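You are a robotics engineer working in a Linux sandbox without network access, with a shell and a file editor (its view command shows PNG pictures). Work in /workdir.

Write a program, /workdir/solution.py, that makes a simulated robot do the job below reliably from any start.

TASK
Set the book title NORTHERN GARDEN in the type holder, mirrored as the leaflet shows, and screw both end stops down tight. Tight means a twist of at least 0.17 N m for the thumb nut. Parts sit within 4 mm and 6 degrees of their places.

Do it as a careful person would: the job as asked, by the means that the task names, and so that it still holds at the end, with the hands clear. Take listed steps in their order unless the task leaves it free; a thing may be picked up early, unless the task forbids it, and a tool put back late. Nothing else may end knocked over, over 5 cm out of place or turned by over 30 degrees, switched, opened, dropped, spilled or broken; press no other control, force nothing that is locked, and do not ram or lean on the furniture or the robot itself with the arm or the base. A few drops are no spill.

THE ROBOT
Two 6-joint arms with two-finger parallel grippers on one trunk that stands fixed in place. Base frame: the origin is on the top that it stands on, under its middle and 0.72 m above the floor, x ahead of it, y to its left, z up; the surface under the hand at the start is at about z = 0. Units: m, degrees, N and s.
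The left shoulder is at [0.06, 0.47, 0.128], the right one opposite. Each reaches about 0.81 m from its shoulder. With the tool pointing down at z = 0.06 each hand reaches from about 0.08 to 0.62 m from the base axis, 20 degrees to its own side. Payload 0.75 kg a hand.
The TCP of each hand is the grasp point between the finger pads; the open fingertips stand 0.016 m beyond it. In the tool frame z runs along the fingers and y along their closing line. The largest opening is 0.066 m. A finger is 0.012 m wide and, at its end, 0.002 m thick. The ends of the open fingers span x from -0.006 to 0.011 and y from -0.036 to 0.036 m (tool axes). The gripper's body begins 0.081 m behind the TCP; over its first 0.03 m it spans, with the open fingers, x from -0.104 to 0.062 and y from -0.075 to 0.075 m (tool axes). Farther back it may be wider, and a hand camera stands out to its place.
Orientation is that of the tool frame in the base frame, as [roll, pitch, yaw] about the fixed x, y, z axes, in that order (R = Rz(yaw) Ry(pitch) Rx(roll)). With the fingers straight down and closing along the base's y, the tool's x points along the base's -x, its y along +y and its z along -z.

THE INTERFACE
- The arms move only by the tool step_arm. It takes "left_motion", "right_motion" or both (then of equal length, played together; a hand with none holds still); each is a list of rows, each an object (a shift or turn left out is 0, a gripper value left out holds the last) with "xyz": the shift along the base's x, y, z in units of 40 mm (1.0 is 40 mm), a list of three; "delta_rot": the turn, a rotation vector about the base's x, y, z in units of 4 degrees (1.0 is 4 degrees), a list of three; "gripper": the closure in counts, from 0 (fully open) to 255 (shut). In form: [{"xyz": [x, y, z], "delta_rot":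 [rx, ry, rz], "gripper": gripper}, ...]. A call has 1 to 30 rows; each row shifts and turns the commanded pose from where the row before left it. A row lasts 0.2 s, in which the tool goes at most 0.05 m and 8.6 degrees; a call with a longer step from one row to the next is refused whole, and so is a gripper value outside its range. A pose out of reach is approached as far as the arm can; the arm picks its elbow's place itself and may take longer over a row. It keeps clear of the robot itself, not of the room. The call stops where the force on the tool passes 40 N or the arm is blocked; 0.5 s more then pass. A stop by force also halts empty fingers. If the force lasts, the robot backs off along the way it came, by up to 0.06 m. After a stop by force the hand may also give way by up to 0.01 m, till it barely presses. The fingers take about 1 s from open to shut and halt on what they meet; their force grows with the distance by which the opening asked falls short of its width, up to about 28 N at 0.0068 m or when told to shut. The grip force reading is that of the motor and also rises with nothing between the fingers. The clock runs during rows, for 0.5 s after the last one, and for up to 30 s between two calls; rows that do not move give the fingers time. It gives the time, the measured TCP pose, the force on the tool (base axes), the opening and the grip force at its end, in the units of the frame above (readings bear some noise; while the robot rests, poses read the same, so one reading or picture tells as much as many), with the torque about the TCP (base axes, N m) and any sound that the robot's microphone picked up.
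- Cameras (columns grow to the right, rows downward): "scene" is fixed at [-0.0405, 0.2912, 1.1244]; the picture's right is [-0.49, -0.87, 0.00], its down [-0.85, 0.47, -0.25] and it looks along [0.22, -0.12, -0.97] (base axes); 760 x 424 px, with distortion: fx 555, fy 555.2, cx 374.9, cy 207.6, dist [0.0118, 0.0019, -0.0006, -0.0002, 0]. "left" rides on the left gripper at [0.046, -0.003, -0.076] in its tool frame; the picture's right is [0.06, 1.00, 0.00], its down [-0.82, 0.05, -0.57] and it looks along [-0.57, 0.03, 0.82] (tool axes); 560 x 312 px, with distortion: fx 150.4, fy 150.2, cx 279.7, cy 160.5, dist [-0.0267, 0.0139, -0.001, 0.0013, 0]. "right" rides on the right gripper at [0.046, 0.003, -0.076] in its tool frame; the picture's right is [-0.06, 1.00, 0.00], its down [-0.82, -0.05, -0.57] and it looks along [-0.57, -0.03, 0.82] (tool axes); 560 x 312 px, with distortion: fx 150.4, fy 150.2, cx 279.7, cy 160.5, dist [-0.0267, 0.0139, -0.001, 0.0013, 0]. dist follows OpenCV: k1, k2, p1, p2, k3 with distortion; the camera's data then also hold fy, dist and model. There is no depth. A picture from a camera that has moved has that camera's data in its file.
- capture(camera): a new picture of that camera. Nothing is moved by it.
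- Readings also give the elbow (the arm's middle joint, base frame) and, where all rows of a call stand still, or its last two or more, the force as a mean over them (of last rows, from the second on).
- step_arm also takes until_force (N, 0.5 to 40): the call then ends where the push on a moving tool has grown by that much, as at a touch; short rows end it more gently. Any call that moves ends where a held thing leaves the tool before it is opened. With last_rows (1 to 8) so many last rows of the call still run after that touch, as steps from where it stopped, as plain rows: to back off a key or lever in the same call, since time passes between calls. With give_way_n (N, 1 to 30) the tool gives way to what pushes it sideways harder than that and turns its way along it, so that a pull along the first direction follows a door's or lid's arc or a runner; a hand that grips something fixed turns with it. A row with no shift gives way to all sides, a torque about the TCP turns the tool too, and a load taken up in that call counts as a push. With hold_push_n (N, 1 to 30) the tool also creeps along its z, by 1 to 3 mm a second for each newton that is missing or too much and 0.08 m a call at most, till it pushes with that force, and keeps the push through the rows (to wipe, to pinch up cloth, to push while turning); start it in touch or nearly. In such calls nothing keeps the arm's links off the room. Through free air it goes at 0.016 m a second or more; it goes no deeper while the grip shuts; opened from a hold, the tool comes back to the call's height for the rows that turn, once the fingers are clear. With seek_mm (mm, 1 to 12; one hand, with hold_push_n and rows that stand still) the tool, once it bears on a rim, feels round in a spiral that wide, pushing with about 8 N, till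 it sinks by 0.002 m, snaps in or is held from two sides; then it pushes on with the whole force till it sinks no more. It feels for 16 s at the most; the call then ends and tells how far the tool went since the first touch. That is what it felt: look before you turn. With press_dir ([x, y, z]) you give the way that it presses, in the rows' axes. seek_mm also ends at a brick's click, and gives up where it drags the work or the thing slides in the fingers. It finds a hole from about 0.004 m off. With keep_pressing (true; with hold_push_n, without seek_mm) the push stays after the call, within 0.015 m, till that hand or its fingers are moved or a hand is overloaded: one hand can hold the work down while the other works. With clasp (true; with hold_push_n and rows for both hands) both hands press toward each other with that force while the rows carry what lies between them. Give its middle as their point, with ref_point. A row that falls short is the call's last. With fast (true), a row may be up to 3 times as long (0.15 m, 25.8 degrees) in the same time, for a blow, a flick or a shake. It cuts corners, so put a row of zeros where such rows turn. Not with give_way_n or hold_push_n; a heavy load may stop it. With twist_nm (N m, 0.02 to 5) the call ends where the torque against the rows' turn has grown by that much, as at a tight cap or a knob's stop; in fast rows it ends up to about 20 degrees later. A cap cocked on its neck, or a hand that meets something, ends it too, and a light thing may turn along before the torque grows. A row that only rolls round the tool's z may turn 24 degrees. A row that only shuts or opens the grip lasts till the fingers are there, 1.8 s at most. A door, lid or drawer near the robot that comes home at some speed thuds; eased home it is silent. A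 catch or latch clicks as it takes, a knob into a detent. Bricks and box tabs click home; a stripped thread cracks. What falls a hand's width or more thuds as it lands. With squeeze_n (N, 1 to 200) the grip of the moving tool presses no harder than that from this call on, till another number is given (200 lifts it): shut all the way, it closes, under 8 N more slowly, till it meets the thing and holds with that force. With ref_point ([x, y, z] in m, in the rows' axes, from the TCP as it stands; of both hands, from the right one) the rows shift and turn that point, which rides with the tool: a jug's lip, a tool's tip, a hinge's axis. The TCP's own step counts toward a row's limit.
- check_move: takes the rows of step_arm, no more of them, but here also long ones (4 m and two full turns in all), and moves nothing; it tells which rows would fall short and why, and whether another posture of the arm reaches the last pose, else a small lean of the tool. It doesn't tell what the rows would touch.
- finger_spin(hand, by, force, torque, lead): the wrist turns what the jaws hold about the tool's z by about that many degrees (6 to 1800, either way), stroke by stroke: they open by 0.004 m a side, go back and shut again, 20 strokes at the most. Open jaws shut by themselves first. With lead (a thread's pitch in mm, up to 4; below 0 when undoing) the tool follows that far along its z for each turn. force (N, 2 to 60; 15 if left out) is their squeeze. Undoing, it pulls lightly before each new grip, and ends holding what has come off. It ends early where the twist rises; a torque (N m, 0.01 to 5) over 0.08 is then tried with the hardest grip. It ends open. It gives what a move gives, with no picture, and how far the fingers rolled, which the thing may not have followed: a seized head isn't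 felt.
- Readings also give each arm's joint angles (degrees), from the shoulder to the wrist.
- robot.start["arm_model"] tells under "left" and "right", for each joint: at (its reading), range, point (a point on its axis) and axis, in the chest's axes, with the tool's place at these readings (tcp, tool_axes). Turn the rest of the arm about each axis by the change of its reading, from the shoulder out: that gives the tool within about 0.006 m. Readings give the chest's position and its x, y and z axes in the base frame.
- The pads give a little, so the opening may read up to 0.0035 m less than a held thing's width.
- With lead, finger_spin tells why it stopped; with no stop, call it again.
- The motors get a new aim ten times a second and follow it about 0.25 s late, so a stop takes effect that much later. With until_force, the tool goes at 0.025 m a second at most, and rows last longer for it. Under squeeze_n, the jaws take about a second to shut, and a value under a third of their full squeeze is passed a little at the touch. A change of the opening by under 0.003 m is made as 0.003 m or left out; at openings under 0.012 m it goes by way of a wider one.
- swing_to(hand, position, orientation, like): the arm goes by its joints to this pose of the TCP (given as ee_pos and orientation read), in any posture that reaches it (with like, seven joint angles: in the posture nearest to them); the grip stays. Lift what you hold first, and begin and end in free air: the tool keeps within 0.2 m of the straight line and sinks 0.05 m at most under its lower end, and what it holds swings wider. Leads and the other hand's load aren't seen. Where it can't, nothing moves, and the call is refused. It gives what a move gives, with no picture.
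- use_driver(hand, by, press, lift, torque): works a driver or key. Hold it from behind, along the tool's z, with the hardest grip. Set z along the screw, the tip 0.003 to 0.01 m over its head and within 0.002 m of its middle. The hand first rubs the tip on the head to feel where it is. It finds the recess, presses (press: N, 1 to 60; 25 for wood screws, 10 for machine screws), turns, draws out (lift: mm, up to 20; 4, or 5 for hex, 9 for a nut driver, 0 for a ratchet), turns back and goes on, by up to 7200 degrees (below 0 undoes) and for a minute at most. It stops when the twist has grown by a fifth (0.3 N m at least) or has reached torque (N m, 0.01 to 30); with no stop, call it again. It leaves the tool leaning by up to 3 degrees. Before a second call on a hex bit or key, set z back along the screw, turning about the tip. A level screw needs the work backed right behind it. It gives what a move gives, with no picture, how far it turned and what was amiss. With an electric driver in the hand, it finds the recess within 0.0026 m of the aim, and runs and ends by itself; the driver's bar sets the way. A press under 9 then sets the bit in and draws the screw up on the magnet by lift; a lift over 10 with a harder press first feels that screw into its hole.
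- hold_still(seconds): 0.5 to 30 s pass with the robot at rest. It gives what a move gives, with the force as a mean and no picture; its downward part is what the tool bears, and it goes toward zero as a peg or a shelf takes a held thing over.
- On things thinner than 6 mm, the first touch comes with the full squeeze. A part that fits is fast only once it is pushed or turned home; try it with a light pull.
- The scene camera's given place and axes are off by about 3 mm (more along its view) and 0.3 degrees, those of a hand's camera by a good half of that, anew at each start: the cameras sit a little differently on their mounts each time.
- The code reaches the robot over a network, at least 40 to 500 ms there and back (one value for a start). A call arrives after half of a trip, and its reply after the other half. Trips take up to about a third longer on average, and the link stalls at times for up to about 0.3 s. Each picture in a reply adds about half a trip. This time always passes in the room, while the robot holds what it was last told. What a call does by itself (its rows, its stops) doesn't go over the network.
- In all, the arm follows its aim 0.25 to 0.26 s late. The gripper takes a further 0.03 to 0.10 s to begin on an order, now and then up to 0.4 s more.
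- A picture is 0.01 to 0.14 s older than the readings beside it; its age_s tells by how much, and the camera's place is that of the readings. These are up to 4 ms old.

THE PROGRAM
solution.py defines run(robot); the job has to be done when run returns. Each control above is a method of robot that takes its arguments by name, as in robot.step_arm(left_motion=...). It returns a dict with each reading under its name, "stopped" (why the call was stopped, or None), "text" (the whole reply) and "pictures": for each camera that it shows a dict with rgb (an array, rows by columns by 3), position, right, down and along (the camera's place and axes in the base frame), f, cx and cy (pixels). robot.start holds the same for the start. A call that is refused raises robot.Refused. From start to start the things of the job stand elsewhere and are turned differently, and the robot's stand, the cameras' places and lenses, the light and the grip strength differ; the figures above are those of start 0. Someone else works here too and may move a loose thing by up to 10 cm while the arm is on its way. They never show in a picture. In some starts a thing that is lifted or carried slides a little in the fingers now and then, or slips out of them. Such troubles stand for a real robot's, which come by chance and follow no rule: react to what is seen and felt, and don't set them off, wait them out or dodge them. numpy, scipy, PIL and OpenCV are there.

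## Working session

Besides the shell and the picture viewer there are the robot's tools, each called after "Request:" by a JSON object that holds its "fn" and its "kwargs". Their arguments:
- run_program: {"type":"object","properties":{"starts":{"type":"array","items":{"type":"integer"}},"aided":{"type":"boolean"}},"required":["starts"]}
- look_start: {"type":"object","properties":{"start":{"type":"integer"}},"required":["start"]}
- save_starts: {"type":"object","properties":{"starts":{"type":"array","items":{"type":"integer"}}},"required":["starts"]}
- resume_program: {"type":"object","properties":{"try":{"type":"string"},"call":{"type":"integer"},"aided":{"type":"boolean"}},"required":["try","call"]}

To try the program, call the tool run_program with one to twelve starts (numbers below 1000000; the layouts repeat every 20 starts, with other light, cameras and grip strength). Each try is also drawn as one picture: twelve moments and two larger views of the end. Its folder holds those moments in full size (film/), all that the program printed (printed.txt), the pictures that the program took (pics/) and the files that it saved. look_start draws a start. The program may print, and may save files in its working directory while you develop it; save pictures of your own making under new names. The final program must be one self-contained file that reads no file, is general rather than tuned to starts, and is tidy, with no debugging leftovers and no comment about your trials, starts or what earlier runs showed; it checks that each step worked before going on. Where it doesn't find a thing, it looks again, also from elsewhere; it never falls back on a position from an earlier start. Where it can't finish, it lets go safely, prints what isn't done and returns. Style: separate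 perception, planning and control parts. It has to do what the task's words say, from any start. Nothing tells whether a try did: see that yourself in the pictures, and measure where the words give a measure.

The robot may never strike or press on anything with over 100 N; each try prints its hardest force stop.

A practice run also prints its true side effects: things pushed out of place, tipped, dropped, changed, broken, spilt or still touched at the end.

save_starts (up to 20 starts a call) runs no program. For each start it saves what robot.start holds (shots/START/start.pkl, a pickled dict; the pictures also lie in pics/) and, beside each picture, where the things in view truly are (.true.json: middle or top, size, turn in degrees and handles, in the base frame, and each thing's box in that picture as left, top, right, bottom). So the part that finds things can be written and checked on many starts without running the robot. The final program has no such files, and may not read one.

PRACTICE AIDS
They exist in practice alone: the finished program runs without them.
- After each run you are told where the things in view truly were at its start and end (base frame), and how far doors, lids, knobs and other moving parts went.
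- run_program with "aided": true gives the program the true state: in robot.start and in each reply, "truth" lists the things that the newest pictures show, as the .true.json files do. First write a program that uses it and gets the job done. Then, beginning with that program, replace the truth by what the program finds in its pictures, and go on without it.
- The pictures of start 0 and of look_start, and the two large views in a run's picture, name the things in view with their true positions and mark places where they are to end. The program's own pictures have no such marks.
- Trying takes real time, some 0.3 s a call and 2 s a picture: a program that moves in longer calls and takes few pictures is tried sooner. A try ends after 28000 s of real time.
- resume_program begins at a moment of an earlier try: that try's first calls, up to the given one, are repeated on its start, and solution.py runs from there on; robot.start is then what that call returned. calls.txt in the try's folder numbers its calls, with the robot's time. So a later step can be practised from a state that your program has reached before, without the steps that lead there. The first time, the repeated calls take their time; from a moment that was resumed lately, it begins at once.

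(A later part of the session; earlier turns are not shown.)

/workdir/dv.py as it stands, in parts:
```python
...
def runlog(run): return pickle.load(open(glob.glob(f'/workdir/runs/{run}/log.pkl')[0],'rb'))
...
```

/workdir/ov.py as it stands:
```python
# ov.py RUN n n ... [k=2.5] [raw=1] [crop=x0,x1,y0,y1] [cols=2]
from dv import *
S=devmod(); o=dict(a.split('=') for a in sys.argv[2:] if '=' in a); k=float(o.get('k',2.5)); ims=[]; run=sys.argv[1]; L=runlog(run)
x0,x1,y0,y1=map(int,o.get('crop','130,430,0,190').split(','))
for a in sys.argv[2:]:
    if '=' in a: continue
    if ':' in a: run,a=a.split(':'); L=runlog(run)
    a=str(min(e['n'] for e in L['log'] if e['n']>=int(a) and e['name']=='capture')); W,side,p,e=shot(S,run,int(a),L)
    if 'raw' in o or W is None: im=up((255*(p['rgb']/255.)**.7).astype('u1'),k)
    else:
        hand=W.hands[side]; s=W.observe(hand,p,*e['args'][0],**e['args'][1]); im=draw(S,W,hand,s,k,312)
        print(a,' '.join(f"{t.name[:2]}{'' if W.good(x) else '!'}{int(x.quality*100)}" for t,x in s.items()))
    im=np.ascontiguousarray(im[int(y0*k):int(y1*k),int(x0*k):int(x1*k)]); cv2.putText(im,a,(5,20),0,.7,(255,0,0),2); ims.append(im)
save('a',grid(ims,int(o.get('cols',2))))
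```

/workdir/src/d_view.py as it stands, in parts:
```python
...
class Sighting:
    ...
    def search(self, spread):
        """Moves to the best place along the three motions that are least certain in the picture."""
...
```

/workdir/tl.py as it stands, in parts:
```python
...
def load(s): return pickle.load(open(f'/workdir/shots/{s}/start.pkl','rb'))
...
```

```bash
cd /workdir; python rt.py 023_start34 440 | grep -v "  see\|  grasp\|  width" | cut -c1-150; tail -12 runs/023_start34/trace.txt
```

```text
[442] --- search ' ' [180.8 173.8 82. ]
[450] candidate [177.4 248.6 40.5] [ 0. 0.1 -1. ] 0.73 True
[458] fitted [177.3 248.7 40.7] [0. 0.1 1. ] 0.68 True TRUE ?
[458] --- shift fallen left [177.1 248. 30.7] [0. 0.1 1. ] rank 0 pitch -0.00 4.09 4.09 open 21.00 37.00 to [189. 296.] 0
[461] see 0.71
[463] see 0.66
[465] grasp [ 0.9 0.3 -0.9 -0.1 -0.1 0.1] [ 0.5 -2.9 0.1]
[466] width 19.80 21.00
[470] put [-0.4 -0.2 -1.7 -0.1 0. 0.2] [0.7 1. 8.2] 19.80
[474] --- search ' ' [195. 243.8 8. ]
[482] candidate [250.8 136.6 22.2] [-0.4 0.4 -0.8] 0.43 True
[490] fitted [251.1 136.4 21.4] [ 0.4 -0.5 -0.8] 0.40 True TRUE ?
[490] candidate [165.9 380.4 17.7] [-0.5 0.8 -0.3] 0.42 True
[493] TROUBLE  the arm was stopped on its way: out of reach
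[496] --- search ' ' [195. 243.8 8. ]
[504] candidate [166.9 109.2 36.8] [-0.9 0.3 -0.4] 0.44 False
[510] fitted [160.1 104. 30.1] [-0.1 -0.5 0.8] 0.29 True TRUE ?
[510] candidate [169. 370.6 25. ] [ 0.3 -0.7 0.6] 0.42 True
[513] TROUBLE  the arm was stopped on its way: out of reach
[516] --- search ' ' [195. 243.8 8. ]
[524] candidate [180.7 381.9 16.5] [ 0.5 -0.8 -0.4] 0.41 True
[527] TROUBLE  the arm was stopped on its way: out of reach
[490]   candidate [165.9 380.4  17.7] [-0.5  0.8 -0.3] 0.42 True
[493] TROUBLE sort 1 of the near row the arm was stopped on its way: out of reach
[493] checkpoint 1376.50
[496] --- search ' ' [195.  243.8   8. ]
[504]   candidate [166.9 109.2  36.8] [-0.9  0.3 -0.4] 0.44 False
[510]   fitted [160.1 104.   30.1] [-0.1 -0.5  0.8] 0.29 True
[510]   candidate [169.  370.6  25. ] [ 0.3 -0.7  0.6] 0.42 True
[513] TROUBLE sort 1 of the near row the arm was stopped on its way: out of reach
[513] checkpoint 1454.20
[516] --- search ' ' [195.  243.8   8. ]
[524]   candidate [180.7 381.9  16.5] [ 0.5 -0.8 -0.4] 0.41 True
[527] TROUBLE sort 1 of the near row the arm was stopped on its way: out of reach
```

```bash
cd /workdir; export OMP_NUM_THREADS=1; sed -n '/^\[42[0-9]\]/,/^\[475\]/p' runs/023_start34/trace.txt | cut -c1-150 | head -20; rm -f v/a.png; python ov.py 023_start34 444 452 456 461 469 474 raw=1 k=2 crop=100,460,0,220 cols=2
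```

```text
[420]   look ho0.57 N0.87 [-0.4 -1.2  0.  -0.4 -0.9 -0.4]
[421]   aimed [-2.3  2.2 13.6 -0.1  7.9 -0. ] [ 0.6 -1.  -0.2]
[422]   pushed [ 0.   0.3  1.4  0.   0.3 -0.5] [ 3.  -6.6 -1.2]
[423]   look ho0.60 N0.85 [-0.2 -1.  -0.4 -0.5 -1.1 -0.7]
[424]   pushed [ 0.3 -1.6  0.  -0.1  0.  -0.1] [-1.1  1.6  2.4]
[427]   left [ 0.2 -1.2  0.   0.   0.  -0.1] [-0.2 -0.7 -3.8]
[427]   quality 0.94 [214.3  13.7] -0.47
[427] checkpoint
[427] ---   left [171.3 299. ]
[429]   see 0.98
[431]   see 0.97
[435]   grasp [ 1.2 -0.5  3.1  0.3  0.6 -0.1] [ 1.4 -2.6 -1.3]
[436]   width 19.80 21.00
[439] DROP ' ' [177.1 245.9]
[439] TROUBLE sort 1 of the near row practice drop
[439] checkpoint 1179.30
[442] --- search ' ' [180.8 173.8  82. ]
[450]   candidate [177.4 248.6  40.5] [ 0.   0.1 -1. ] 0.73 True
[458]   fitted [177.3 248.7  40.7] [0.  0.1 1. ] 0.68 True
[458] --- shift fallen   left [177.1 248.   30.7] [0.  0.1 1. ] rank 0 pitch -0.00 4.09 4.09 open 21.00 37.00 to [189. 296.] 0
```

View /workdir/v/a.png

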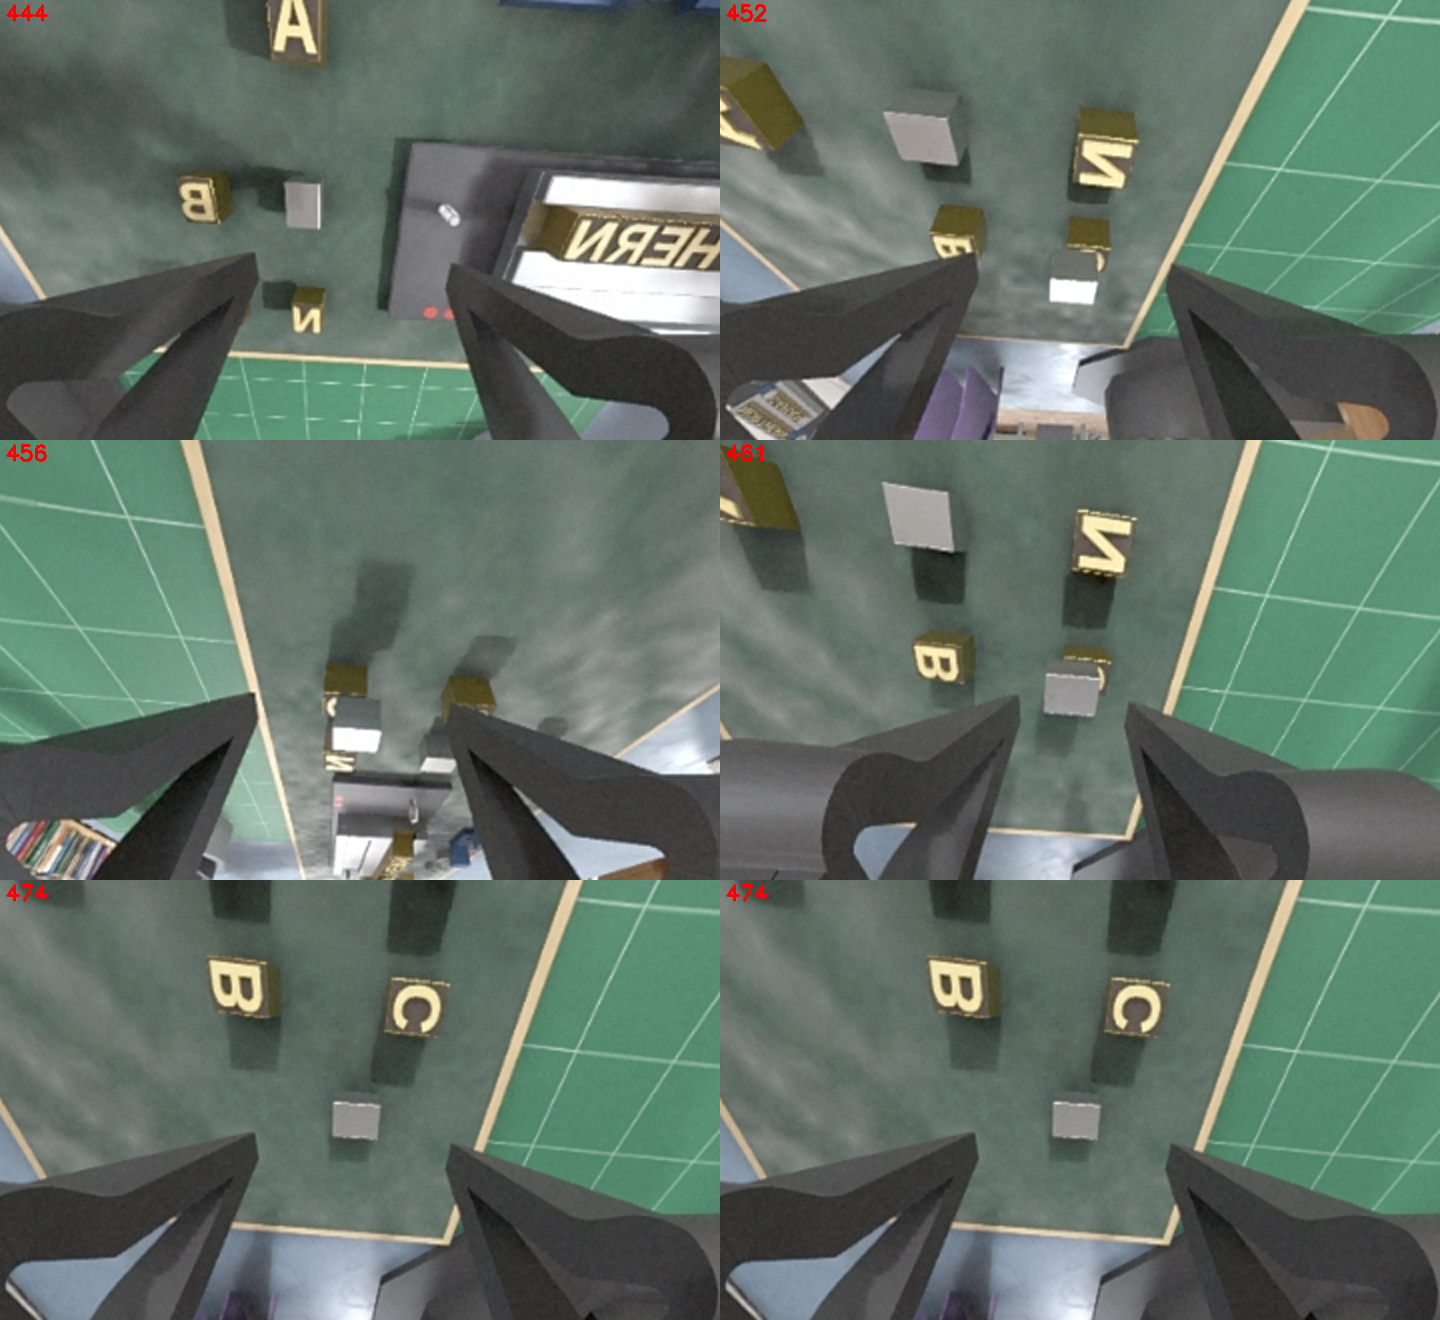

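```bash
cd /workdir; export OMP_NUM_THREADS=1; sed -n '/^\[19[5-9]\]/,/^\[290\]/p' runs/023_start32/trace.txt | cut -c1-130 | head -64; python - <<'E'
from dv import *
L=runlog('023_start34')
for e in L['log']:
    if e['n'] in (493,513,527): print(e['r']['left_joint angles'],e['r']['left_ee_pos'],e['r']['left_orientation'],[l for l in e['r']['text'].split('\n') if 'reach' in l])
E
```

```text
[195]   pushed [ 0.4  1.9  1.8  0.   0.5 -0.1] [ 4.2 11.  -0.5]
[196]   look ho0.78 E0.95 [-0.7 -0.3  1.9 -0.1 -0.9  0.3]
[197]   pushed [ 1.  -0.8 -1.1  0.1 -0.   0. ] [0.8 0.1 2.7]
[200]   left [-0.3 -1.3 -0.   0.   0.  -0.3] [ 0.2  0.1 -2.6]
[200]   quality 0.92 [219.9  14.6] 0.21
[200] checkpoint
[200] --- R right [ 306.4 -219.8]
[202]   see 0.89
[204]   see 0.86
[208]   grasp [ 1.8  1.   1.7 -0.3  0.2  0. ] [-1.4 -1.1 -1.3]
[209]   width 20.10 21.00
[211]   look ho0.73 R0.91 [-1.  -1.5  0.8 -0.4 -0.8  0.2]
[216]   look ho0.81 R0.88 [-1.1 -1.3  1.  -0.9 -0.8  0.1]
[220]   aimed [ 2.5  1.6 13.2 -0.3 -8.1 -0. ] [ 0.4  1.4 -0.8]
[221]   pushed [-0.4  3.8  8.1  0.9 -0.4  0. ] [-2.6 -9.9 -2.4]
[224]   look ho0.81 R0.91 [-1.1 -1.3  1.3 -1.1 -0.7  0. ]
[228]   aimed [ 1.5  1.3 12.1 -0.3 -7.8 -0.1] [3.5 8.3 0.5]
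[229]   pushed [-0.3  3.6  8.9  0.9 -0.5 -0. ] [-1.  -3.3 -0.5]
[232]   look ho0.79 R0.91 [-1.5 -1.3  1.5 -1.  -1.4 -0.1]
[232]   aimed [ 1.7  1.5 15.2  0.9 -8.   0.2] [ 3.6 11.5 -0.4]
[233]   pushed [-0.2  3.3  7.4  0.7 -0.7  0.3] [-3.6 -9.3 -1.6]
[236]   look ho0.80 R0.91 [-1.5 -1.3  1.6 -1.1 -1.2 -0. ]
[237]   aimed [ 1.6  1.8 12.5 -0.3 -7.8  0.4] [ 1.6  7.9 -0.2]
[238]   pushed [-0.1  3.5  9.7  1.  -0.4 -0.4] [-2.7 -6.1 -0.8]
[239] TROUBLE sort 7 of the far row a sort does not go into its row
[239] checkpoint 493.00
[244]   put [ 0.2  0.2  0.4 -0.1  0.   0.4] [ 2.4  5.7 13.8] 20.10
[248] --- R left [292.5  38.2]
[251]   see 0.92
[253]   see 0.96
[254]   grasp [0.5 0.5 0.7 0.1 0.2 0.1] [-0.3 -2.1  2. ]
[255]   width 20.10 21.00
[256] TROUBLE sort 7 of the far row the arm was stopped on its way: stopped in row 5 (left hand): the held thing left the tool; th
[256] checkpoint 527.50
[259] --- shift R left [287.2  42.6   8. ] [0. 0. 1.] rank 0 pitch -0.00 0.00 0.00 open 17.10 33.10 to [293.  -2.] -30
[261]   see 0.96
[262]   grasp [ 0.3 -0.  -0.3  0.   0.  -0. ] [ 0.8 -2.1  2.3]
[263]   width 16.00 17.10
[267]   put [ 0.6  1.1  0.8  0.   0.1 -0.1] [ 1.8 -4.1 12.6] 16.00
[271] --- R left [293.3  -3.9]
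[273]   see 0.93
[275]   grasp [-0.6 -0.5 -0.3 -0.2 -0.1 -0.5] [ 2.2 -2.7  0.9]
[276]   width 20.10 21.00
[278]   look ho0.71 R0.91 [-0.5  0.5 -0.4  0.4 -0.3 -0.3]
[280]   look ho0.71 R0.93 [-0.4  0.5 -0.7  0.3 -0.5 -0.2]
[281]   aimed [-2.7  2.1 14.  -0.4  7.8 -0.1] [ 1.4 -4.3  0. ]
[282]   pushed [ 0.1  1.3  0.1 -0.1  0.1  0.2] [ 2.7 -7.1 -1.6]
[283]   look ho0.68 R0.91 [-0.4  0.5 -1.   0.2 -1.  -0.3]
[284]   pushed [ 0.6 -1.2 -0.2 -0.2 -0.1  0.4] [-0.5  1.8  6.3]
[287]   left [ 0.3 -0.9  0.   0.  -0.   0.8] [ 0.  1. -3.]
[287]   quality 0.96 [219.9  15.3] 0.09
[287] checkpoint
[287] --- N left [239.1 351.4]
[289]   see 0.92
[290]   grasp [-0.  -0.7 -0.6 -0.5 -0.1 -0.1] [ 0.5 -0.5  3.2]
[67.4, -41.5, 0.0, 148.8, -2.6, 71.6, 95.7] [0.1205, 0.3477, 0.1032] [-178.7, 2.5, -152.4] ["left hand out of reach, approached as far as the arm can: row 20 (row 20: the arm would meet the robot's body; short by 0.016 m and 1.0 degrees)"]
[32.5, -54.0, 0.0, 151.4, -3.9, 81.9, -27.6] [0.1449, 0.4318, 0.1145] [176.3, -1.2, 119.4] ["left hand out of reach, approached as far as the arm can: row 16 (row 16: the arm would meet the robot's body; short by 0.019 m and 1.0 degrees)"]
[61.2, -37.2, 0.0, 148.3, -2.4, 68.3, 94.9] [0.1382, 0.3438, 0.0956] [-179.2, 2.2, -147.1] ["left hand out of reach, approached as far as the arm can: row 20 (row 20: the arm would meet the robot's body; short by 0.009 m and 1.0 degrees)"]
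```

```bash
cd /workdir; export OMP_NUM_THREADS=1; python - <<'E'
from dv import *
L=runlog('023_start32')
for e in L['log']:
    if e['n'] in (220,221,228,229,232,233,237,238,256) and e['name']=='step_arm':
        s='right' if e['n']<250 else 'left'
        rows=e['kw'][s+'_motion']; print(e['n'],e['r'][s+'_joint angles'],e['r'][s+'_ee_pos'],40*np.sum([r['xyz'] for r in rows],0),len(rows),e['r'][s+'_grip_width'],[l[:200] for l in e['r']['text'].split('\n') if 'reach' in l or 'sound' in l])
E
rm -f v/a.png; python ov.py 023_start32 224 232 253 258 k=3 crop=160,400,30,190 cols=2
```

```text
220 [74.5, 46.1, 0.0, 47.5, -8.6, 85.2, -19.7] [0.2386, 0.0629, 0.0767] [-1.17 -2.58 -8.21] 4 0.0201 []
221 [71.6, 48.0, 0.0, 44.3, -0.7, 87.3, -23.1] [0.24, 0.0646, 0.0725] [  3.07   1.22 -16.27] 14 0.0201 []
228 [74.5, 45.9, 0.0, 48.0, -8.3, 84.8, -19.4] [0.2376, 0.0627, 0.076] [-0.91 -3.24 -6.99] 4 0.0201 []
229 [71.7, 47.8, 0.0, 44.5, -0.9, 87.2, -22.9] [0.2399, 0.0645, 0.0737] [  3.79   1.43 -15.45] 14 0.0201 []
233 [71.8, 48.9, 0.0, 42.8, -1.3, 88.7, -23.0] [0.24, 0.0642, 0.0722] [  4.43   0.69 -28.14] 15 0.0201 []
237 [74.5, 46.8, 0.0, 46.3, -8.4, 86.3, -20.0] [0.2378, 0.0631, 0.0764] [  3.21  -1.12 -11.69] 4 0.0201 []
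238 [71.6, 48.4, 0.0, 43.2, -0.9, 88.3, -22.6] [0.2404, 0.0643, 0.0745] [  2.14   1.53 -15.79] 14 0.0201 []
256 [62.4, 27.4, 0.0, 73.5, 0.6, 78.6, -30.9] [0.2839, 0.0369, 0.1111] [-51.43  22.19  54.42] 10 0.0 []
224 ho80  97 st77 T84 R90 H58 E94
232 ho78  98 st77 T85 R91 H58 E96
253 ho71 st83 nu99 nu90 R95 fi!31 fi!18
259 ho81 st85 st70 nu97 nu97 R92 D97 T90 N92 H87 O92 E96 fi53 fi89 R97
```

View /workdir/v/a.png

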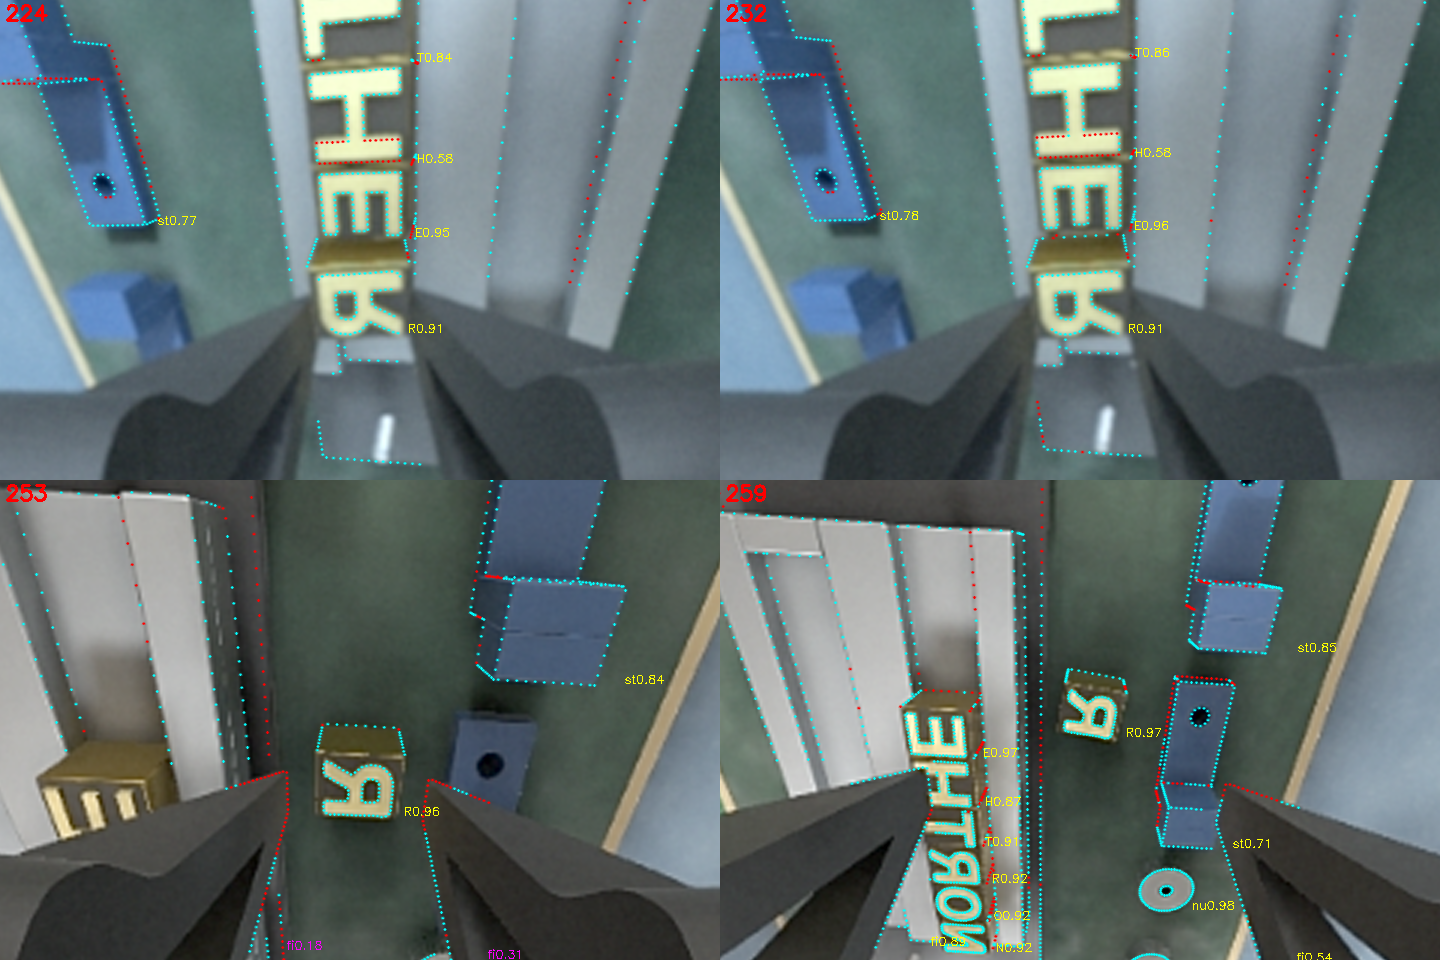

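```bash
cd /workdir; export OMP_NUM_THREADS=1; python - <<'E'
from dv import *
import re
ok=[];bad=[]
for f in glob.glob('runs/0[12][0-9]_*/log.pkl'):
    if f<'runs/017': continue
    for e in pickle.load(open(f,'rb'))['log']:
        if e['name']!='step_arm': continue
        s='left' if 'left_motion' in e['kw'] else 'right'; j=e['r'][s+'_joint angles']; p=1000*np.array(e['r'][s+'_ee_pos']); r=np.hypot(p[0]-60,abs(p[1])-470)
        row=[j[0],j[1],j[3],j[4],j[5],j[6],r,p[2]]
        m=re.search(r'out of reach.*',e['r']['text'])
        if m: bad.append((f[5:16],e['n'],np.round(row).tolist(),m[0][55:130]))
        else: ok.append(row)
ok=np.array(ok); print(len(ok)); print(np.round(ok[np.argsort(-ok[:,2])[:200:12]]))
for b in bad[:40]: print(*b)
E
```

```text
19301
[[  56.  -37.  159.  -10.   36.   18.  198.   61.]
 [  46.  -28.  154.    5.   50.  -43.  170.   45.]
 [  46.  -24.  153.    2.   50.  -44.  165.   36.]
 [  44.  -25.  153.    4.   51.  -47.  167.   41.]
 [  46.  -24.  153.    2.   51.  -44.  167.   38.]
 [  49.  -24.  153.   -3.   51.  -43.  171.   41.]
 [  45.  -23.  152.   -1.   52.  -42.  166.   38.]
 [  46.  -24.  152.   -0.   52.  -48.  169.   41.]
 [  46.  -23.  152.   -0.   52.  -49.  167.   38.]
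 [  33.  -54.  152.   -4.   82.  -28.   93.  114.]
 [  49.  -27.  151.   -2.   55.  -42.  171.   56.]
 [  46.  -27.  150.    2.   57.  -44.  168.   57.]
 [  40.  -21.  150.    5.   48.  -46.  192.   41.]
 [  47.  -26.  150.   -1.   58.  -43.  165.   58.]
 [  55.  -19.  149.    1.   47.  -34.  197.   38.]
 [  46.  -26.  149.   -1.   58.  -47.  167.   59.]
 [  35.  -12.  149.   60.   44. -114.  277.   64.]]
018_start31 409 [62.0, 14.0, 106.0, -1.0, 61.0, -175.0, 387.0, 52.0] (row 12: joint 6 at its end (1 is at the shoulder); short by 0.001 m and 4.
018_start31 412 [63.0, 14.0, 106.0, -2.0, 61.0, -175.0, 388.0, 53.0] row 4: joint 6 at its end (1 is at the shoulder); short by 0.002 m and 7.0 
018_start31 430 [62.0, 14.0, 106.0, -1.0, 60.0, -175.0, 387.0, 54.0] row 4: joint 6 at its end (1 is at the shoulder); short by 0.002 m and 7.0 
018_start31 448 [63.0, 14.0, 106.0, -1.0, 60.0, -175.0, 387.0, 53.0] row 4: joint 6 at its end (1 is at the shoulder); short by 0.001 m and 8.0 
018_start31 467 [62.0, 14.0, 106.0, -0.0, 60.0, -175.0, 386.0, 54.0] row 4: joint 6 at its end (1 is at the shoulder); short by 0.002 m and 8.0 
018_start31 485 [63.0, 14.0, 106.0, -0.0, 60.0, -175.0, 387.0, 53.0] row 4: joint 6 at its end (1 is at the shoulder); short by 0.001 m and 8.0 
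018_start31 503 [62.0, 14.0, 106.0, -0.0, 60.0, -175.0, 386.0, 51.0] row 4: joint 6 at its end (1 is at the shoulder); short by 0.002 m and 8.0 
018_start31 522 [63.0, 13.0, 108.0, -0.0, 59.0, -175.0, 386.0, 53.0] row 4: joint 6 at its end (1 is at the shoulder); short by 0.001 m and 7.0 
018_start31 540 [63.0, 13.0, 107.0, -0.0, 59.0, -175.0, 388.0, 54.0] row 4: joint 6 at its end (1 is at the shoulder); short by 0.001 m and 7.0 
018_start31 558 [63.0, 14.0, 107.0, -1.0, 60.0, -175.0, 388.0, 56.0] row 4: joint 6 at its end (1 is at the shoulder); short by 0.001 m and 7.0 
018_start31 577 [63.0, 14.0, 106.0, -1.0, 60.0, -175.0, 389.0, 55.0] row 4: joint 6 at its end (1 is at the shoulder); short by 0.001 m and 7.0 
018_start31 595 [63.0, 14.0, 106.0, -1.0, 60.0, -175.0, 387.0, 53.0] row 4: joint 6 at its end (1 is at the shoulder); short by 0.002 m and 6.0 
018_start31 613 [63.0, 14.0, 106.0, -0.0, 60.0, -175.0, 387.0, 53.0] row 4: joint 6 at its end (1 is at the shoulder); short by 0.001 m and 7.0 
018_start31 632 [63.0, 14.0, 107.0, -1.0, 60.0, -175.0, 386.0, 54.0] row 4: joint 6 at its end (1 is at the shoulder); short by 0.001 m and 6.0 
018_start31 650 [64.0, 13.0, 107.0, -1.0, 59.0, -175.0, 385.0, 54.0] row 4: joint 6 at its end (1 is at the shoulder); short by 0.001 m and 6.0 
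018_start31 667 [63.0, 13.0, 108.0, -0.0, 59.0, -175.0, 386.0, 52.0] row 4: joint 6 at its end (1 is at the shoulder); short by 0.001 m and 6.0 
018_start31 686 [64.0, 14.0, 106.0, -2.0, 60.0, -175.0, 387.0, 55.0] row 4: joint 6 at its end (1 is at the shoulder); short by 0.002 m and 4.0 
018_start31 704 [64.0, 14.0, 106.0, -2.0, 60.0, -175.0, 388.0, 55.0] row 4: joint 6 at its end (1 is at the shoulder); short by 0.001 m and 4.0 
018_start31 722 [64.0, 13.0, 107.0, -1.0, 59.0, -175.0, 386.0, 53.0] row 4: joint 6 at its end (1 is at the shoulder); short by 0.002 m and 4.0 
018_start31 741 [64.0, 14.0, 107.0, -1.0, 60.0, -175.0, 386.0, 54.0] row 4: joint 6 at its end (1 is at the shoulder); short by 0.002 m and 4.0 
018_start31 759 [64.0, 14.0, 107.0, -2.0, 60.0, -175.0, 385.0, 53.0] row 4: joint 6 at its end (1 is at the shoulder); short by 0.002 m and 4.0 
018_start31 777 [64.0, 14.0, 107.0, -1.0, 60.0, -175.0, 384.0, 51.0] row 4: joint 6 at its end (1 is at the shoulder); short by 0.002 m and 4.0 
018_start31 796 [64.0, 14.0, 107.0, -1.0, 60.0, -175.0, 386.0, 54.0] row 4: joint 6 at its end (1 is at the shoulder); short by 0.002 m and 4.0 
018_start31 814 [64.0, 14.0, 107.0, -1.0, 60.0, -175.0, 383.0, 51.0] row 4: joint 6 at its end (1 is at the shoulder); short by 0.002 m and 4.0 
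018_start31 832 [64.0, 14.0, 107.0, -1.0, 60.0, -175.0, 385.0, 53.0] row 4: joint 6 at its end (1 is at the shoulder); short by 0.002 m and 4.0 
018_start31 850 [64.0, 14.0, 107.0, -1.0, 60.0, -175.0, 384.0, 54.0] row 4: joint 6 at its end (1 is at the shoulder); short by 0.001 m and 4.0 
018_start31 868 [64.0, 14.0, 107.0, -1.0, 60.0, -175.0, 383.0, 52.0] row 4: joint 6 at its end (1 is at the shoulder); short by 0.002 m and 4.0 
018_start31 886 [65.0, 14.0, 107.0, -1.0, 60.0, -175.0, 385.0, 53.0] row 4: joint 6 at its end (1 is at the shoulder); short by 0.001 m and 3.0 
018_start31 905 [64.0, 13.0, 107.0, -1.0, 60.0, -175.0, 386.0, 55.0] row 4: joint 6 at its end (1 is at the shoulder); short by 0.001 m and 4.0 
018_start31 930 [65.0, 12.0, 107.0, -1.0, 60.0, -175.0, 384.0, 61.0] row 1: joint 6 at its end (1 is at the shoulder); short by 0.003 m and 4.0 
018_start31 938 [66.0, 12.0, 108.0, -2.0, 59.0, -175.0, 387.0, 60.0] row 5: joint 6 at its end (1 is at the shoulder); short by 0.002 m and 7.0 
018_start31 957 [64.0, 14.0, 108.0, -2.0, 59.0, -175.0, 383.0, 51.0] row 4: joint 6 at its end (1 is at the shoulder); short by 0.001 m and 6.0 
018_start31 975 [64.0, 14.0, 107.0, -2.0, 60.0, -175.0, 386.0, 53.0] row 4: joint 6 at its end (1 is at the shoulder); short by 0.003 m and 4.0 
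018_start31 993 [64.0, 14.0, 106.0, -2.0, 60.0, -175.0, 386.0, 53.0] row 4: joint 6 at its end (1 is at the shoulder); short by 0.002 m and 4.0 
018_start31 1011 [64.0, 14.0, 106.0, -1.0, 59.0, -175.0, 390.0, 52.0] row 4: joint 6 at its end (1 is at the shoulder); short by 0.002 m and 6.0 
018_start31 1028 [64.0, 14.0, 107.0, -1.0, 59.0, -175.0, 390.0, 53.0] row 4: joint 6 at its end (1 is at the shoulder); short by 0.002 m and 6.0 
018_start31 1045 [64.0, 15.0, 106.0, -1.0, 60.0, -175.0, 390.0, 52.0] row 4: joint 6 at its end (1 is at the shoulder); short by 0.002 m and 6.0 
018_start31 1063 [65.0, 14.0, 106.0, -2.0, 60.0, -175.0, 389.0, 52.0] row 4: joint 6 at its end (1 is at the shoulder); short by 0.002 m and 5.0 
018_start31 1080 [64.0, 14.0, 106.0, -1.0, 60.0, -175.0, 390.0, 52.0] row 4: joint 6 at its end (1 is at the shoulder); short by 0.001 m and 6.0 
018_start31 1097 [64.0, 14.0, 106.0, -1.0, 59.0, -175.0, 391.0, 53.0] row 4: joint 6 at its end (1 is at the shoulder); short by 0.001 m and 6.0 
```

```bash
cd /workdir; export OMP_NUM_THREADS=1; for s in 33 35 36 37; do echo == $s; python rt.py 023_start$s | grep -v "  *see \| grasp\| width\| put \|faces\|--- search" | sed 's/ open .* to / to /; s/--- shift fallen//; s/candidate/c/' | cut -c1-125 | grep -v "^\[[0-9]*\] c .*True$"; done
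```

```text
== 33
[60] DROP 'O' [212. -94.3]
[78] fitted [207.6 -75. 26.3] [ 0. -1. -0.] 0.74 True TRUE [211.0, -76.0, 27.0] yaw -178 tilt 90
[78]  O right [206.1 -85.1 26.3] [ 0. -1. 0.] rank 1 pitch -14.00 -13.79 -13.79 to [290. -79.] -30
[109] fitted [289.5 -78.2 17.6] [ 0. -1. -0.] 0.74 True TRUE [294.0, -78.0, 18.0] yaw -162 tilt 90
[109]  O left [283.1 -86.3 17.7] [-0. -1. -0.] rank 0 pitch 36.00 -32.00 -54.00 to [290. -79.] -90
[123] --- O right [284.5 -76.6]
[199] DROP 'E' [ 234.8 -231.5]
[210] --- E left [302.3 249.9]
[247] DROP 'N' [239.4 89.1]
[266] fitted [182.1 136.8 25.7] [ 0. 1. -0.] 0.75 True TRUE [185.0, 137.0, 26.0] yaw 28 tilt 90
[266]  N left [186.4 127.5 25.3] [0. 1. 0.] rank 1 pitch 0.00 2.45 2.45 to [310. 161.] -30
[276] TROUBLE  the arm was stopped on its way: stopped in row 13 (left hand): the held thing left the tool; the commanded pos
[295] fitted [308.6 157.4 16.6] [ 0. 1. -0.] 0.76 True TRUE [311.0, 158.0, 17.0] yaw 74 tilt 90
[295]  N left [308. 147.2 17.1] [0. 1. 0.] rank 0 pitch -25.00 42.00 65.00 to [310. 161.] -90
[311] --- N left [173.1 200.9]
[399]  E right [ 229.8 -299.4 15.4] [ 0. -1. 0.] rank 0 pitch -32.00 42.00 58.00 to [ 230. -299.] 120
[415] --- E right [ 232.6 -296.3]
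[422] DROP 'E' [ 214.7 -127.7]
[474] fitted [ 226.1 -199.7 15.2] [ 0. -1. 0.] 0.73 True TRUE [231.0, -200.0, 16.0] yaw 11 tilt 90
[474]  E right [ 236.3 -199.7 15.4] [-0. 1. 0.] rank 1 pitch -0.00 -0.00 -0.00 to [ 190. -199.] -90
[504] fitted [ 190.5 -199.5 15.3] [-0. -1. -0.] 0.75 True TRUE [196.0, -201.0, 16.0] yaw 2 tilt 90
[504]  E right [ 180.3 -199.4 15.4] [-0. 1. -0.] rank 0 pitch -32.00 42.00 58.00 to [ 190. -199.] -90
[518] --- E right [ 189.1 -196.7]
[547] DROP 'D' [ 223.4 -100.3]
[558] --- D right [ 200.1 -161.8]
[597] DROP 'A' [242.2 74.8]
== 35
[38] TROUBLE  a part is not where it was
[47] --- N right [ 320.2 -303.3]
[57] DROP 'N' [ 274.9 -146. ]
[76] fitted [ 224.5 -152. 18.2] [-0. 0. 1.] 0.73 True TRUE [227.0, -150.0, 19.0] yaw -88 tilt 90
[76]  N right [ 234.7 -151.8 18.5] [-1. 0. -0.] rank 1 pitch 0.00 0.00 0.00 to [ 290. -264.] -30
[106] fitted [ 293.7 -263.4 18.3] [-0. 0. -1.] 0.71 True TRUE [297.0, -261.0, 19.0] yaw -117 tilt 90
[106]  N right [ 302.9 -268. 18.5] [-1. 0. 0.] rank 0 pitch -32.00 42.00 58.00 to [ 310. -264.] 120
[121] --- N right [ 311.4 -264.8]
[163] DROP 'R' [228.2 51.7]
[182] fitted [238.7 51.4 46.3] [ 0.6 0. -0.8] 0.62 True TRUE [241.0, 54.0, 46.0] yaw -110 tilt 50
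[182]  R left [231.2 54.5 39.9] [-0.8 -0. 0.6] rank 0 pitch -14.00 37.63 37.63 to [310. 156.] 0
[199] --- R left [241.2 298.7]
[257] DROP 'E' [ 236.1 -184.6]
[276] fitted [ 239.3 -199.9 15. ] [ 0. -1. -0.] 0.67 True TRUE [243.0, -198.0, 16.0] yaw -139 tilt 90
[276]  E right [ 243.6 -209.2 15.4] [-0. -1. -0.] rank 0 pitch 36.00 -32.00 -54.00 to [ 190. -204.] 0
[300] --- E right [ 191.3 -207.5]
[363] DROP ' ' [197.4 93.1]
[383] fitted [258.3 -56.8 48. ] [ 1. 0.1 -0. ] 0.28 True TRUE ?
[391] --- left [216.1 223.1]
[397] TROUBLE  a part has shifted in the fingers
[406] --- left [239.8 197.3]
[503] DROP 'A' [246. 73.4]
[522] fitted [219.3 77.5 58.5] [-0.9 -0. -0.5] 0.74 True TRUE [220.0, 80.0, 58.0] yaw -90 tilt 147
[522]  A left [210.5 77.8 63.8] [ 0.9 0. -0.5] rank 1 pitch -0.00 -31.52 -31.52 to [250. 196.] -90
[553] fitted [256.3 193.6 21.1] [ 0. 0. -1.] 0.80 True TRUE [257.0, 197.0, 20.0] yaw -180 tilt 180
[553]  A left [256.3 193.6 28.5] [-0. -0. -1.] rank 1 pitch -32.00 42.00 58.00 to [250. 196.] 60
[586] fitted [250. 194.8 18.2] [ 0. -0. -1.] 0.73 True TRUE [250.0, 198.0, 19.0] yaw -116 tilt 90
[586]  A left [259.2 190.3 18.5] [ 1. 0. -0.] rank 0 pitch 36.00 -32.00 -54.00 to [250. 196.] 90
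== 36
[79] DROP 'R' [219.9 68.8]
[98] fitted [232.9 68.9 45.4] [-0.4 -0. -0.9] 0.74 True TRUE [240.0, 70.0, 45.0] yaw -90 tilt 64
[98]  R left [223.7 68.5 40.9] [-0.9 -0. 0.4] rank 0 pitch -24.98 39.27 39.27 to [306. 157.] 0
[113] --- R left [232.6 299.4]
[138] DROP 'T' [201.7 -81. ]
[156] fitted [135.6 -54.7 18.1] [ 0. -0.1 1. ] 0.65 True TRUE [141.0, -54.0, 19.0] yaw 140 tilt 90
[156]  T right [142.5 -47.2 18.5] [-1. -0. 0.] rank 1 pitch -14.00 -14.00 -14.00 to [ 186. -163.] 60
[190] fitted [ 186.4 -162.4 18.5] [ 0. -0. -1.] 0.70 True TRUE [191.0, -161.0, 19.0] yaw -164 tilt 90
[190]  T right [ 183.9 -152.5 18.5] [-1. 0. 0.] rank 0 pitch -32.00 42.00 58.00 to [ 186. -163.] -90
[206] --- T right [ 189.9 -162.1]
[233] DROP 'H' [ 202.4 -143.9]
[250] --- H right [ 202.9 -151.7]
[331] TROUBLE  a part has shifted in the fingers
[340] --- left [233. 197.9]
[349] DROP ' ' [210. 116.7]
[368] fitted [208.4 102.8 25.5] [ 0. -1. 0.1] 0.64 True TRUE [215.0, 105.0, 25.0] yaw -43 tilt 90
[368]  left [208.4 112.7 24.7] [ 0. -1. 0.1] rank 0 pitch -31.98 42.00 62.38 to [226. 177.] 60
[385] --- left [176.4 166.3]
[426] DROP 'E' [209.9 58.8]
[444] fitted [213.5 70.2 59.3] [-0.6 0.4 0.7] 0.67 True TRUE [220.0, 73.0, 59.0] yaw -64 tilt 55
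[444]  E left [207.4 64.4 53.4] [-0.7 -0.4 0.6] rank 0 pitch -28.37 18.06 18.06 to [186. 177.] 60
[459] --- E left [185. 179.]
[499] DROP 'R' [291.7 131. ]
[502] --- R left [291.7 137.2]
[558] --- shift left [228.4 176.8 8. ] [0. 0. 1.] rank 0 pitch -0.00 0.00 0.00 to [286. 5.] 0
[571] --- right [285.4 4.1]
[579] DROP ' ' [210.7 -39.8]
[598] fitted [186.5 -88.1 26.4] [ 0. -0.1 -1. ] 0.63 True TRUE [193.0, -85.0, 27.0] yaw -78 tilt 0
[598]  right [186.6 -87.3 36.3] [ 0. -0.1 -1. ] rank 0 pitch 0.00 4.37 4.37 to [ 186. -163.] 0
== 37
[44] DROP 'N' [245.3 -97.2]
[63] fitted [ 237.9 -101.1 27.7] [ 0. 0. -1.] 0.79 True TRUE [235.0, -99.0, 28.0] yaw -94 tilt 90
[63]  N right [ 248.2 -101.6 27.3] [-1. -0. 0.] rank 1 pitch 0.00 -2.55 -2.55 to [ 295. -103.] -30
[93] fitted [ 296.7 -101.9 18.4] [ 0. -0. 1.] 0.76 True TRUE [295.0, -99.0, 19.0] yaw -122 tilt 90
[93]  N right [ 305.6 -107.1 18.5] [-1. -0. 0.] rank 0 pitch -25.00 42.00 65.00 to [ 295. -123.] -60
[108] --- N left [244. 348.6]
[142] DROP 'O' [ 184.4 -189.9]
[153] --- O right [ 184.9 -197.5]
[200] DROP 'T' [ 184. -144.4]
[203] --- T right [ 182.9 -150.8]
[272] DROP 'R' [244.7 130. ]
[283] --- R right [ 305.8 -222.3]
[334] DROP ' ' [182.3 255.5]
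[353] fitted [180.6 315. 15.2] [-0. -1. -0.] 0.57 True TRUE ?
[353]  left [180.5 325. 16.2] [-0. -1. -0.] rank 0 pitch -25.00 42.00 65.00 to [195. 317.] -90
[367] --- left [197.9 316.1]
[414] DROP 'E' [213.9 52.2]
[433] fitted [199.1 61.3 65.1] [-0. -0. 1.] 0.68 True TRUE [196.0, 62.0, 65.0] yaw -90 tilt 90
[433]  R left [209.3 61.1 65.1] [ 1. -0. 0.] rank 1 pitch 0.00 0.48 0.48 to [195. 177.] -90
[463] fitted [217.5 238.2 16.2] [0. 1. 0.] 0.69 True TRUE [213.0, 239.0, 16.0] yaw 146 tilt 90
[463]  R left [220.9 247.9 16.6] [-0. -1. -0.] rank 0 pitch 36.00 -32.00 -54.00 to [215. 277.] -60
[519] fitted [195.5 177. 18.8] [-0. -0. -1.] 0.72 True TRUE [192.0, 178.0, 19.0] yaw 179 tilt 90
[519]  E left [195.3 166.7 18.5] [1. 0. 0.] rank 0 pitch -25.00 42.00 65.00 to [195. 177.] 90
[535] --- E left [197.6 177. ]
[597] DROP 'A' [280.5 133.7]
```

```bash
cd /workdir; export OMP_NUM_THREADS=1; sed -n '/^\[391\]/,/^\[412\]/p' runs/023_start35/trace.txt | cut -c1-130 | head -24;  sed -n '/^\[32[3-9]\]/,/^\[348\]/p' runs/023_start36/trace.txt | cut -c1-130 | head -24; rm -f v/a.png; python ov.py 023_start35 393 397 401 023_start36:331 335 340 k=3 crop=190,370,50,190 cols=3
```

```text
[391] ---   left [216.1 223.1]
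[393]   see 0.96
[394]   grasp [ 0.3  0.1  0.5  0.2  0.  -0.2] [ 0.6 -0.8  2.3]
[395]   width 20.00 21.00
[397]   look ho0.72  0.51 [-0.  0. -0. -0. -0. -0.]
[397] TROUBLE sort 1 of the near row a part has shifted in the fingers
[397] checkpoint
[402]   put [ 0.2  0.2 -0.5  0.1  0.2  0.1] [ 0.3 -1.1 11.8] 20.00
[406] ---   left [239.8 197.3]
[408]   see 0.98
[410]   grasp [-0.  -0.   0.2 -0.2 -0.   0.2] [ 2.4 -3.2  1.5]
[411]   width 20.00 21.00
[413]   look ho0.70  0.61 [-1.3 -0.1  1.5  0.3 -1.8 -0.4]
[416]   look ho0.70  0.57 [-1.4 -0.2  1.7  0.5 -1.5 -0.3]
[417]   aimed [-2.2 -4.7 15.4 -0.2  8.  -0.4] [ 1.6 -4.   1. ]
[418]   pushed [-0.1 -1.7 -0.9  0.3 -0.2 -0.2] [ 2.  -7.1 -0.6]
[419]   look ho0.62  0.74 [-1.5 -0.2  2.3  0.6 -2.  -0.5]
[420]   pushed [-0.2 -0.9 -1.9 -0.5 -0.2  0.3] [ 2.3 -7.5 11.6]
[423]   left [-0.  0.  0.  0.  0.  0.] [ 0.3  0.8 -3.1]
[423]   quality 0.49 [218.1  12.9] -0.67
[425]   left [-0.1  0.6  0.   0.  -0.   0.3] [ 0.   1.1 -2.8]
[425]   quality 0.68 [218.2  12.8] -0.64
[425] checkpoint
[425] --- N left [174.9 197.7]
[325]   left [ 0.2 -0.8  0.  -0.   0.  -0.1] [-0.3  0.9 -3.8]
[325]   quality 0.94 [213.8  12.7] 0.00
[325] checkpoint
[325] ---   left [167.8 297.7]
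[327]   see 0.96
[328]   grasp [-0.7 -0.5 -0.7 -0.1  0.  -0.1] [-0.6 -0.3  3.4]
[329]   width 20.10 21.00
[331]   look ho0.77  0.50 [ 0.  0. -0.  0. -0. -0.]
[331] TROUBLE sort 1 of the near row a part has shifted in the fingers
[331] checkpoint
[336]   put [ 1.1 -0.8 -0.8  0.1 -0.   0.2] [ 0.5 -0.8 13. ] 20.10
[340] ---   left [233.  197.9]
[342]   see 0.95
[344]   see 0.98
[345]   grasp [-0.7 -0.2 -0.1 -0.1 -0.2  0.1] [ 0.2 -1.2  3.3]
[346]   width 20.10 21.00
[349] DROP ' ' [210.  116.7]
[349] TROUBLE sort 1 of the near row practice drop
[349] checkpoint 848.00
[352] --- search ' ' [192.3  74.8  87.7]
[360]   candidate [208.5 102.8  24.8] [-0.  -1.   0.1] 0.66 True
[368]   fitted [208.4 102.8  25.5] [ 0.  -1.   0.1] 0.64 True
[368] --- shift fallen   left [208.4 112.7  24.7] [ 0.  -1.   0.1] rank 0 pitch -31.98 42.00 62.38 open 21.00 37.00 to [226. 177.]
[371]   see 0.97
393 ho88  98 C96 E93 B95  95 fi!47 fi!33
397 ho72 st83 N92  !51
406 ho69  96 C93 N90 A93 E90 B91 N74 fi80 fi95  97
331 ho76 st87 N93  !50
340 ho70  96 N86 A92 N85 R88 R91 fi!48 fi94  95
340 ho70  96 N86 A92 N85 R88 R91 fi!48 fi94  95
```

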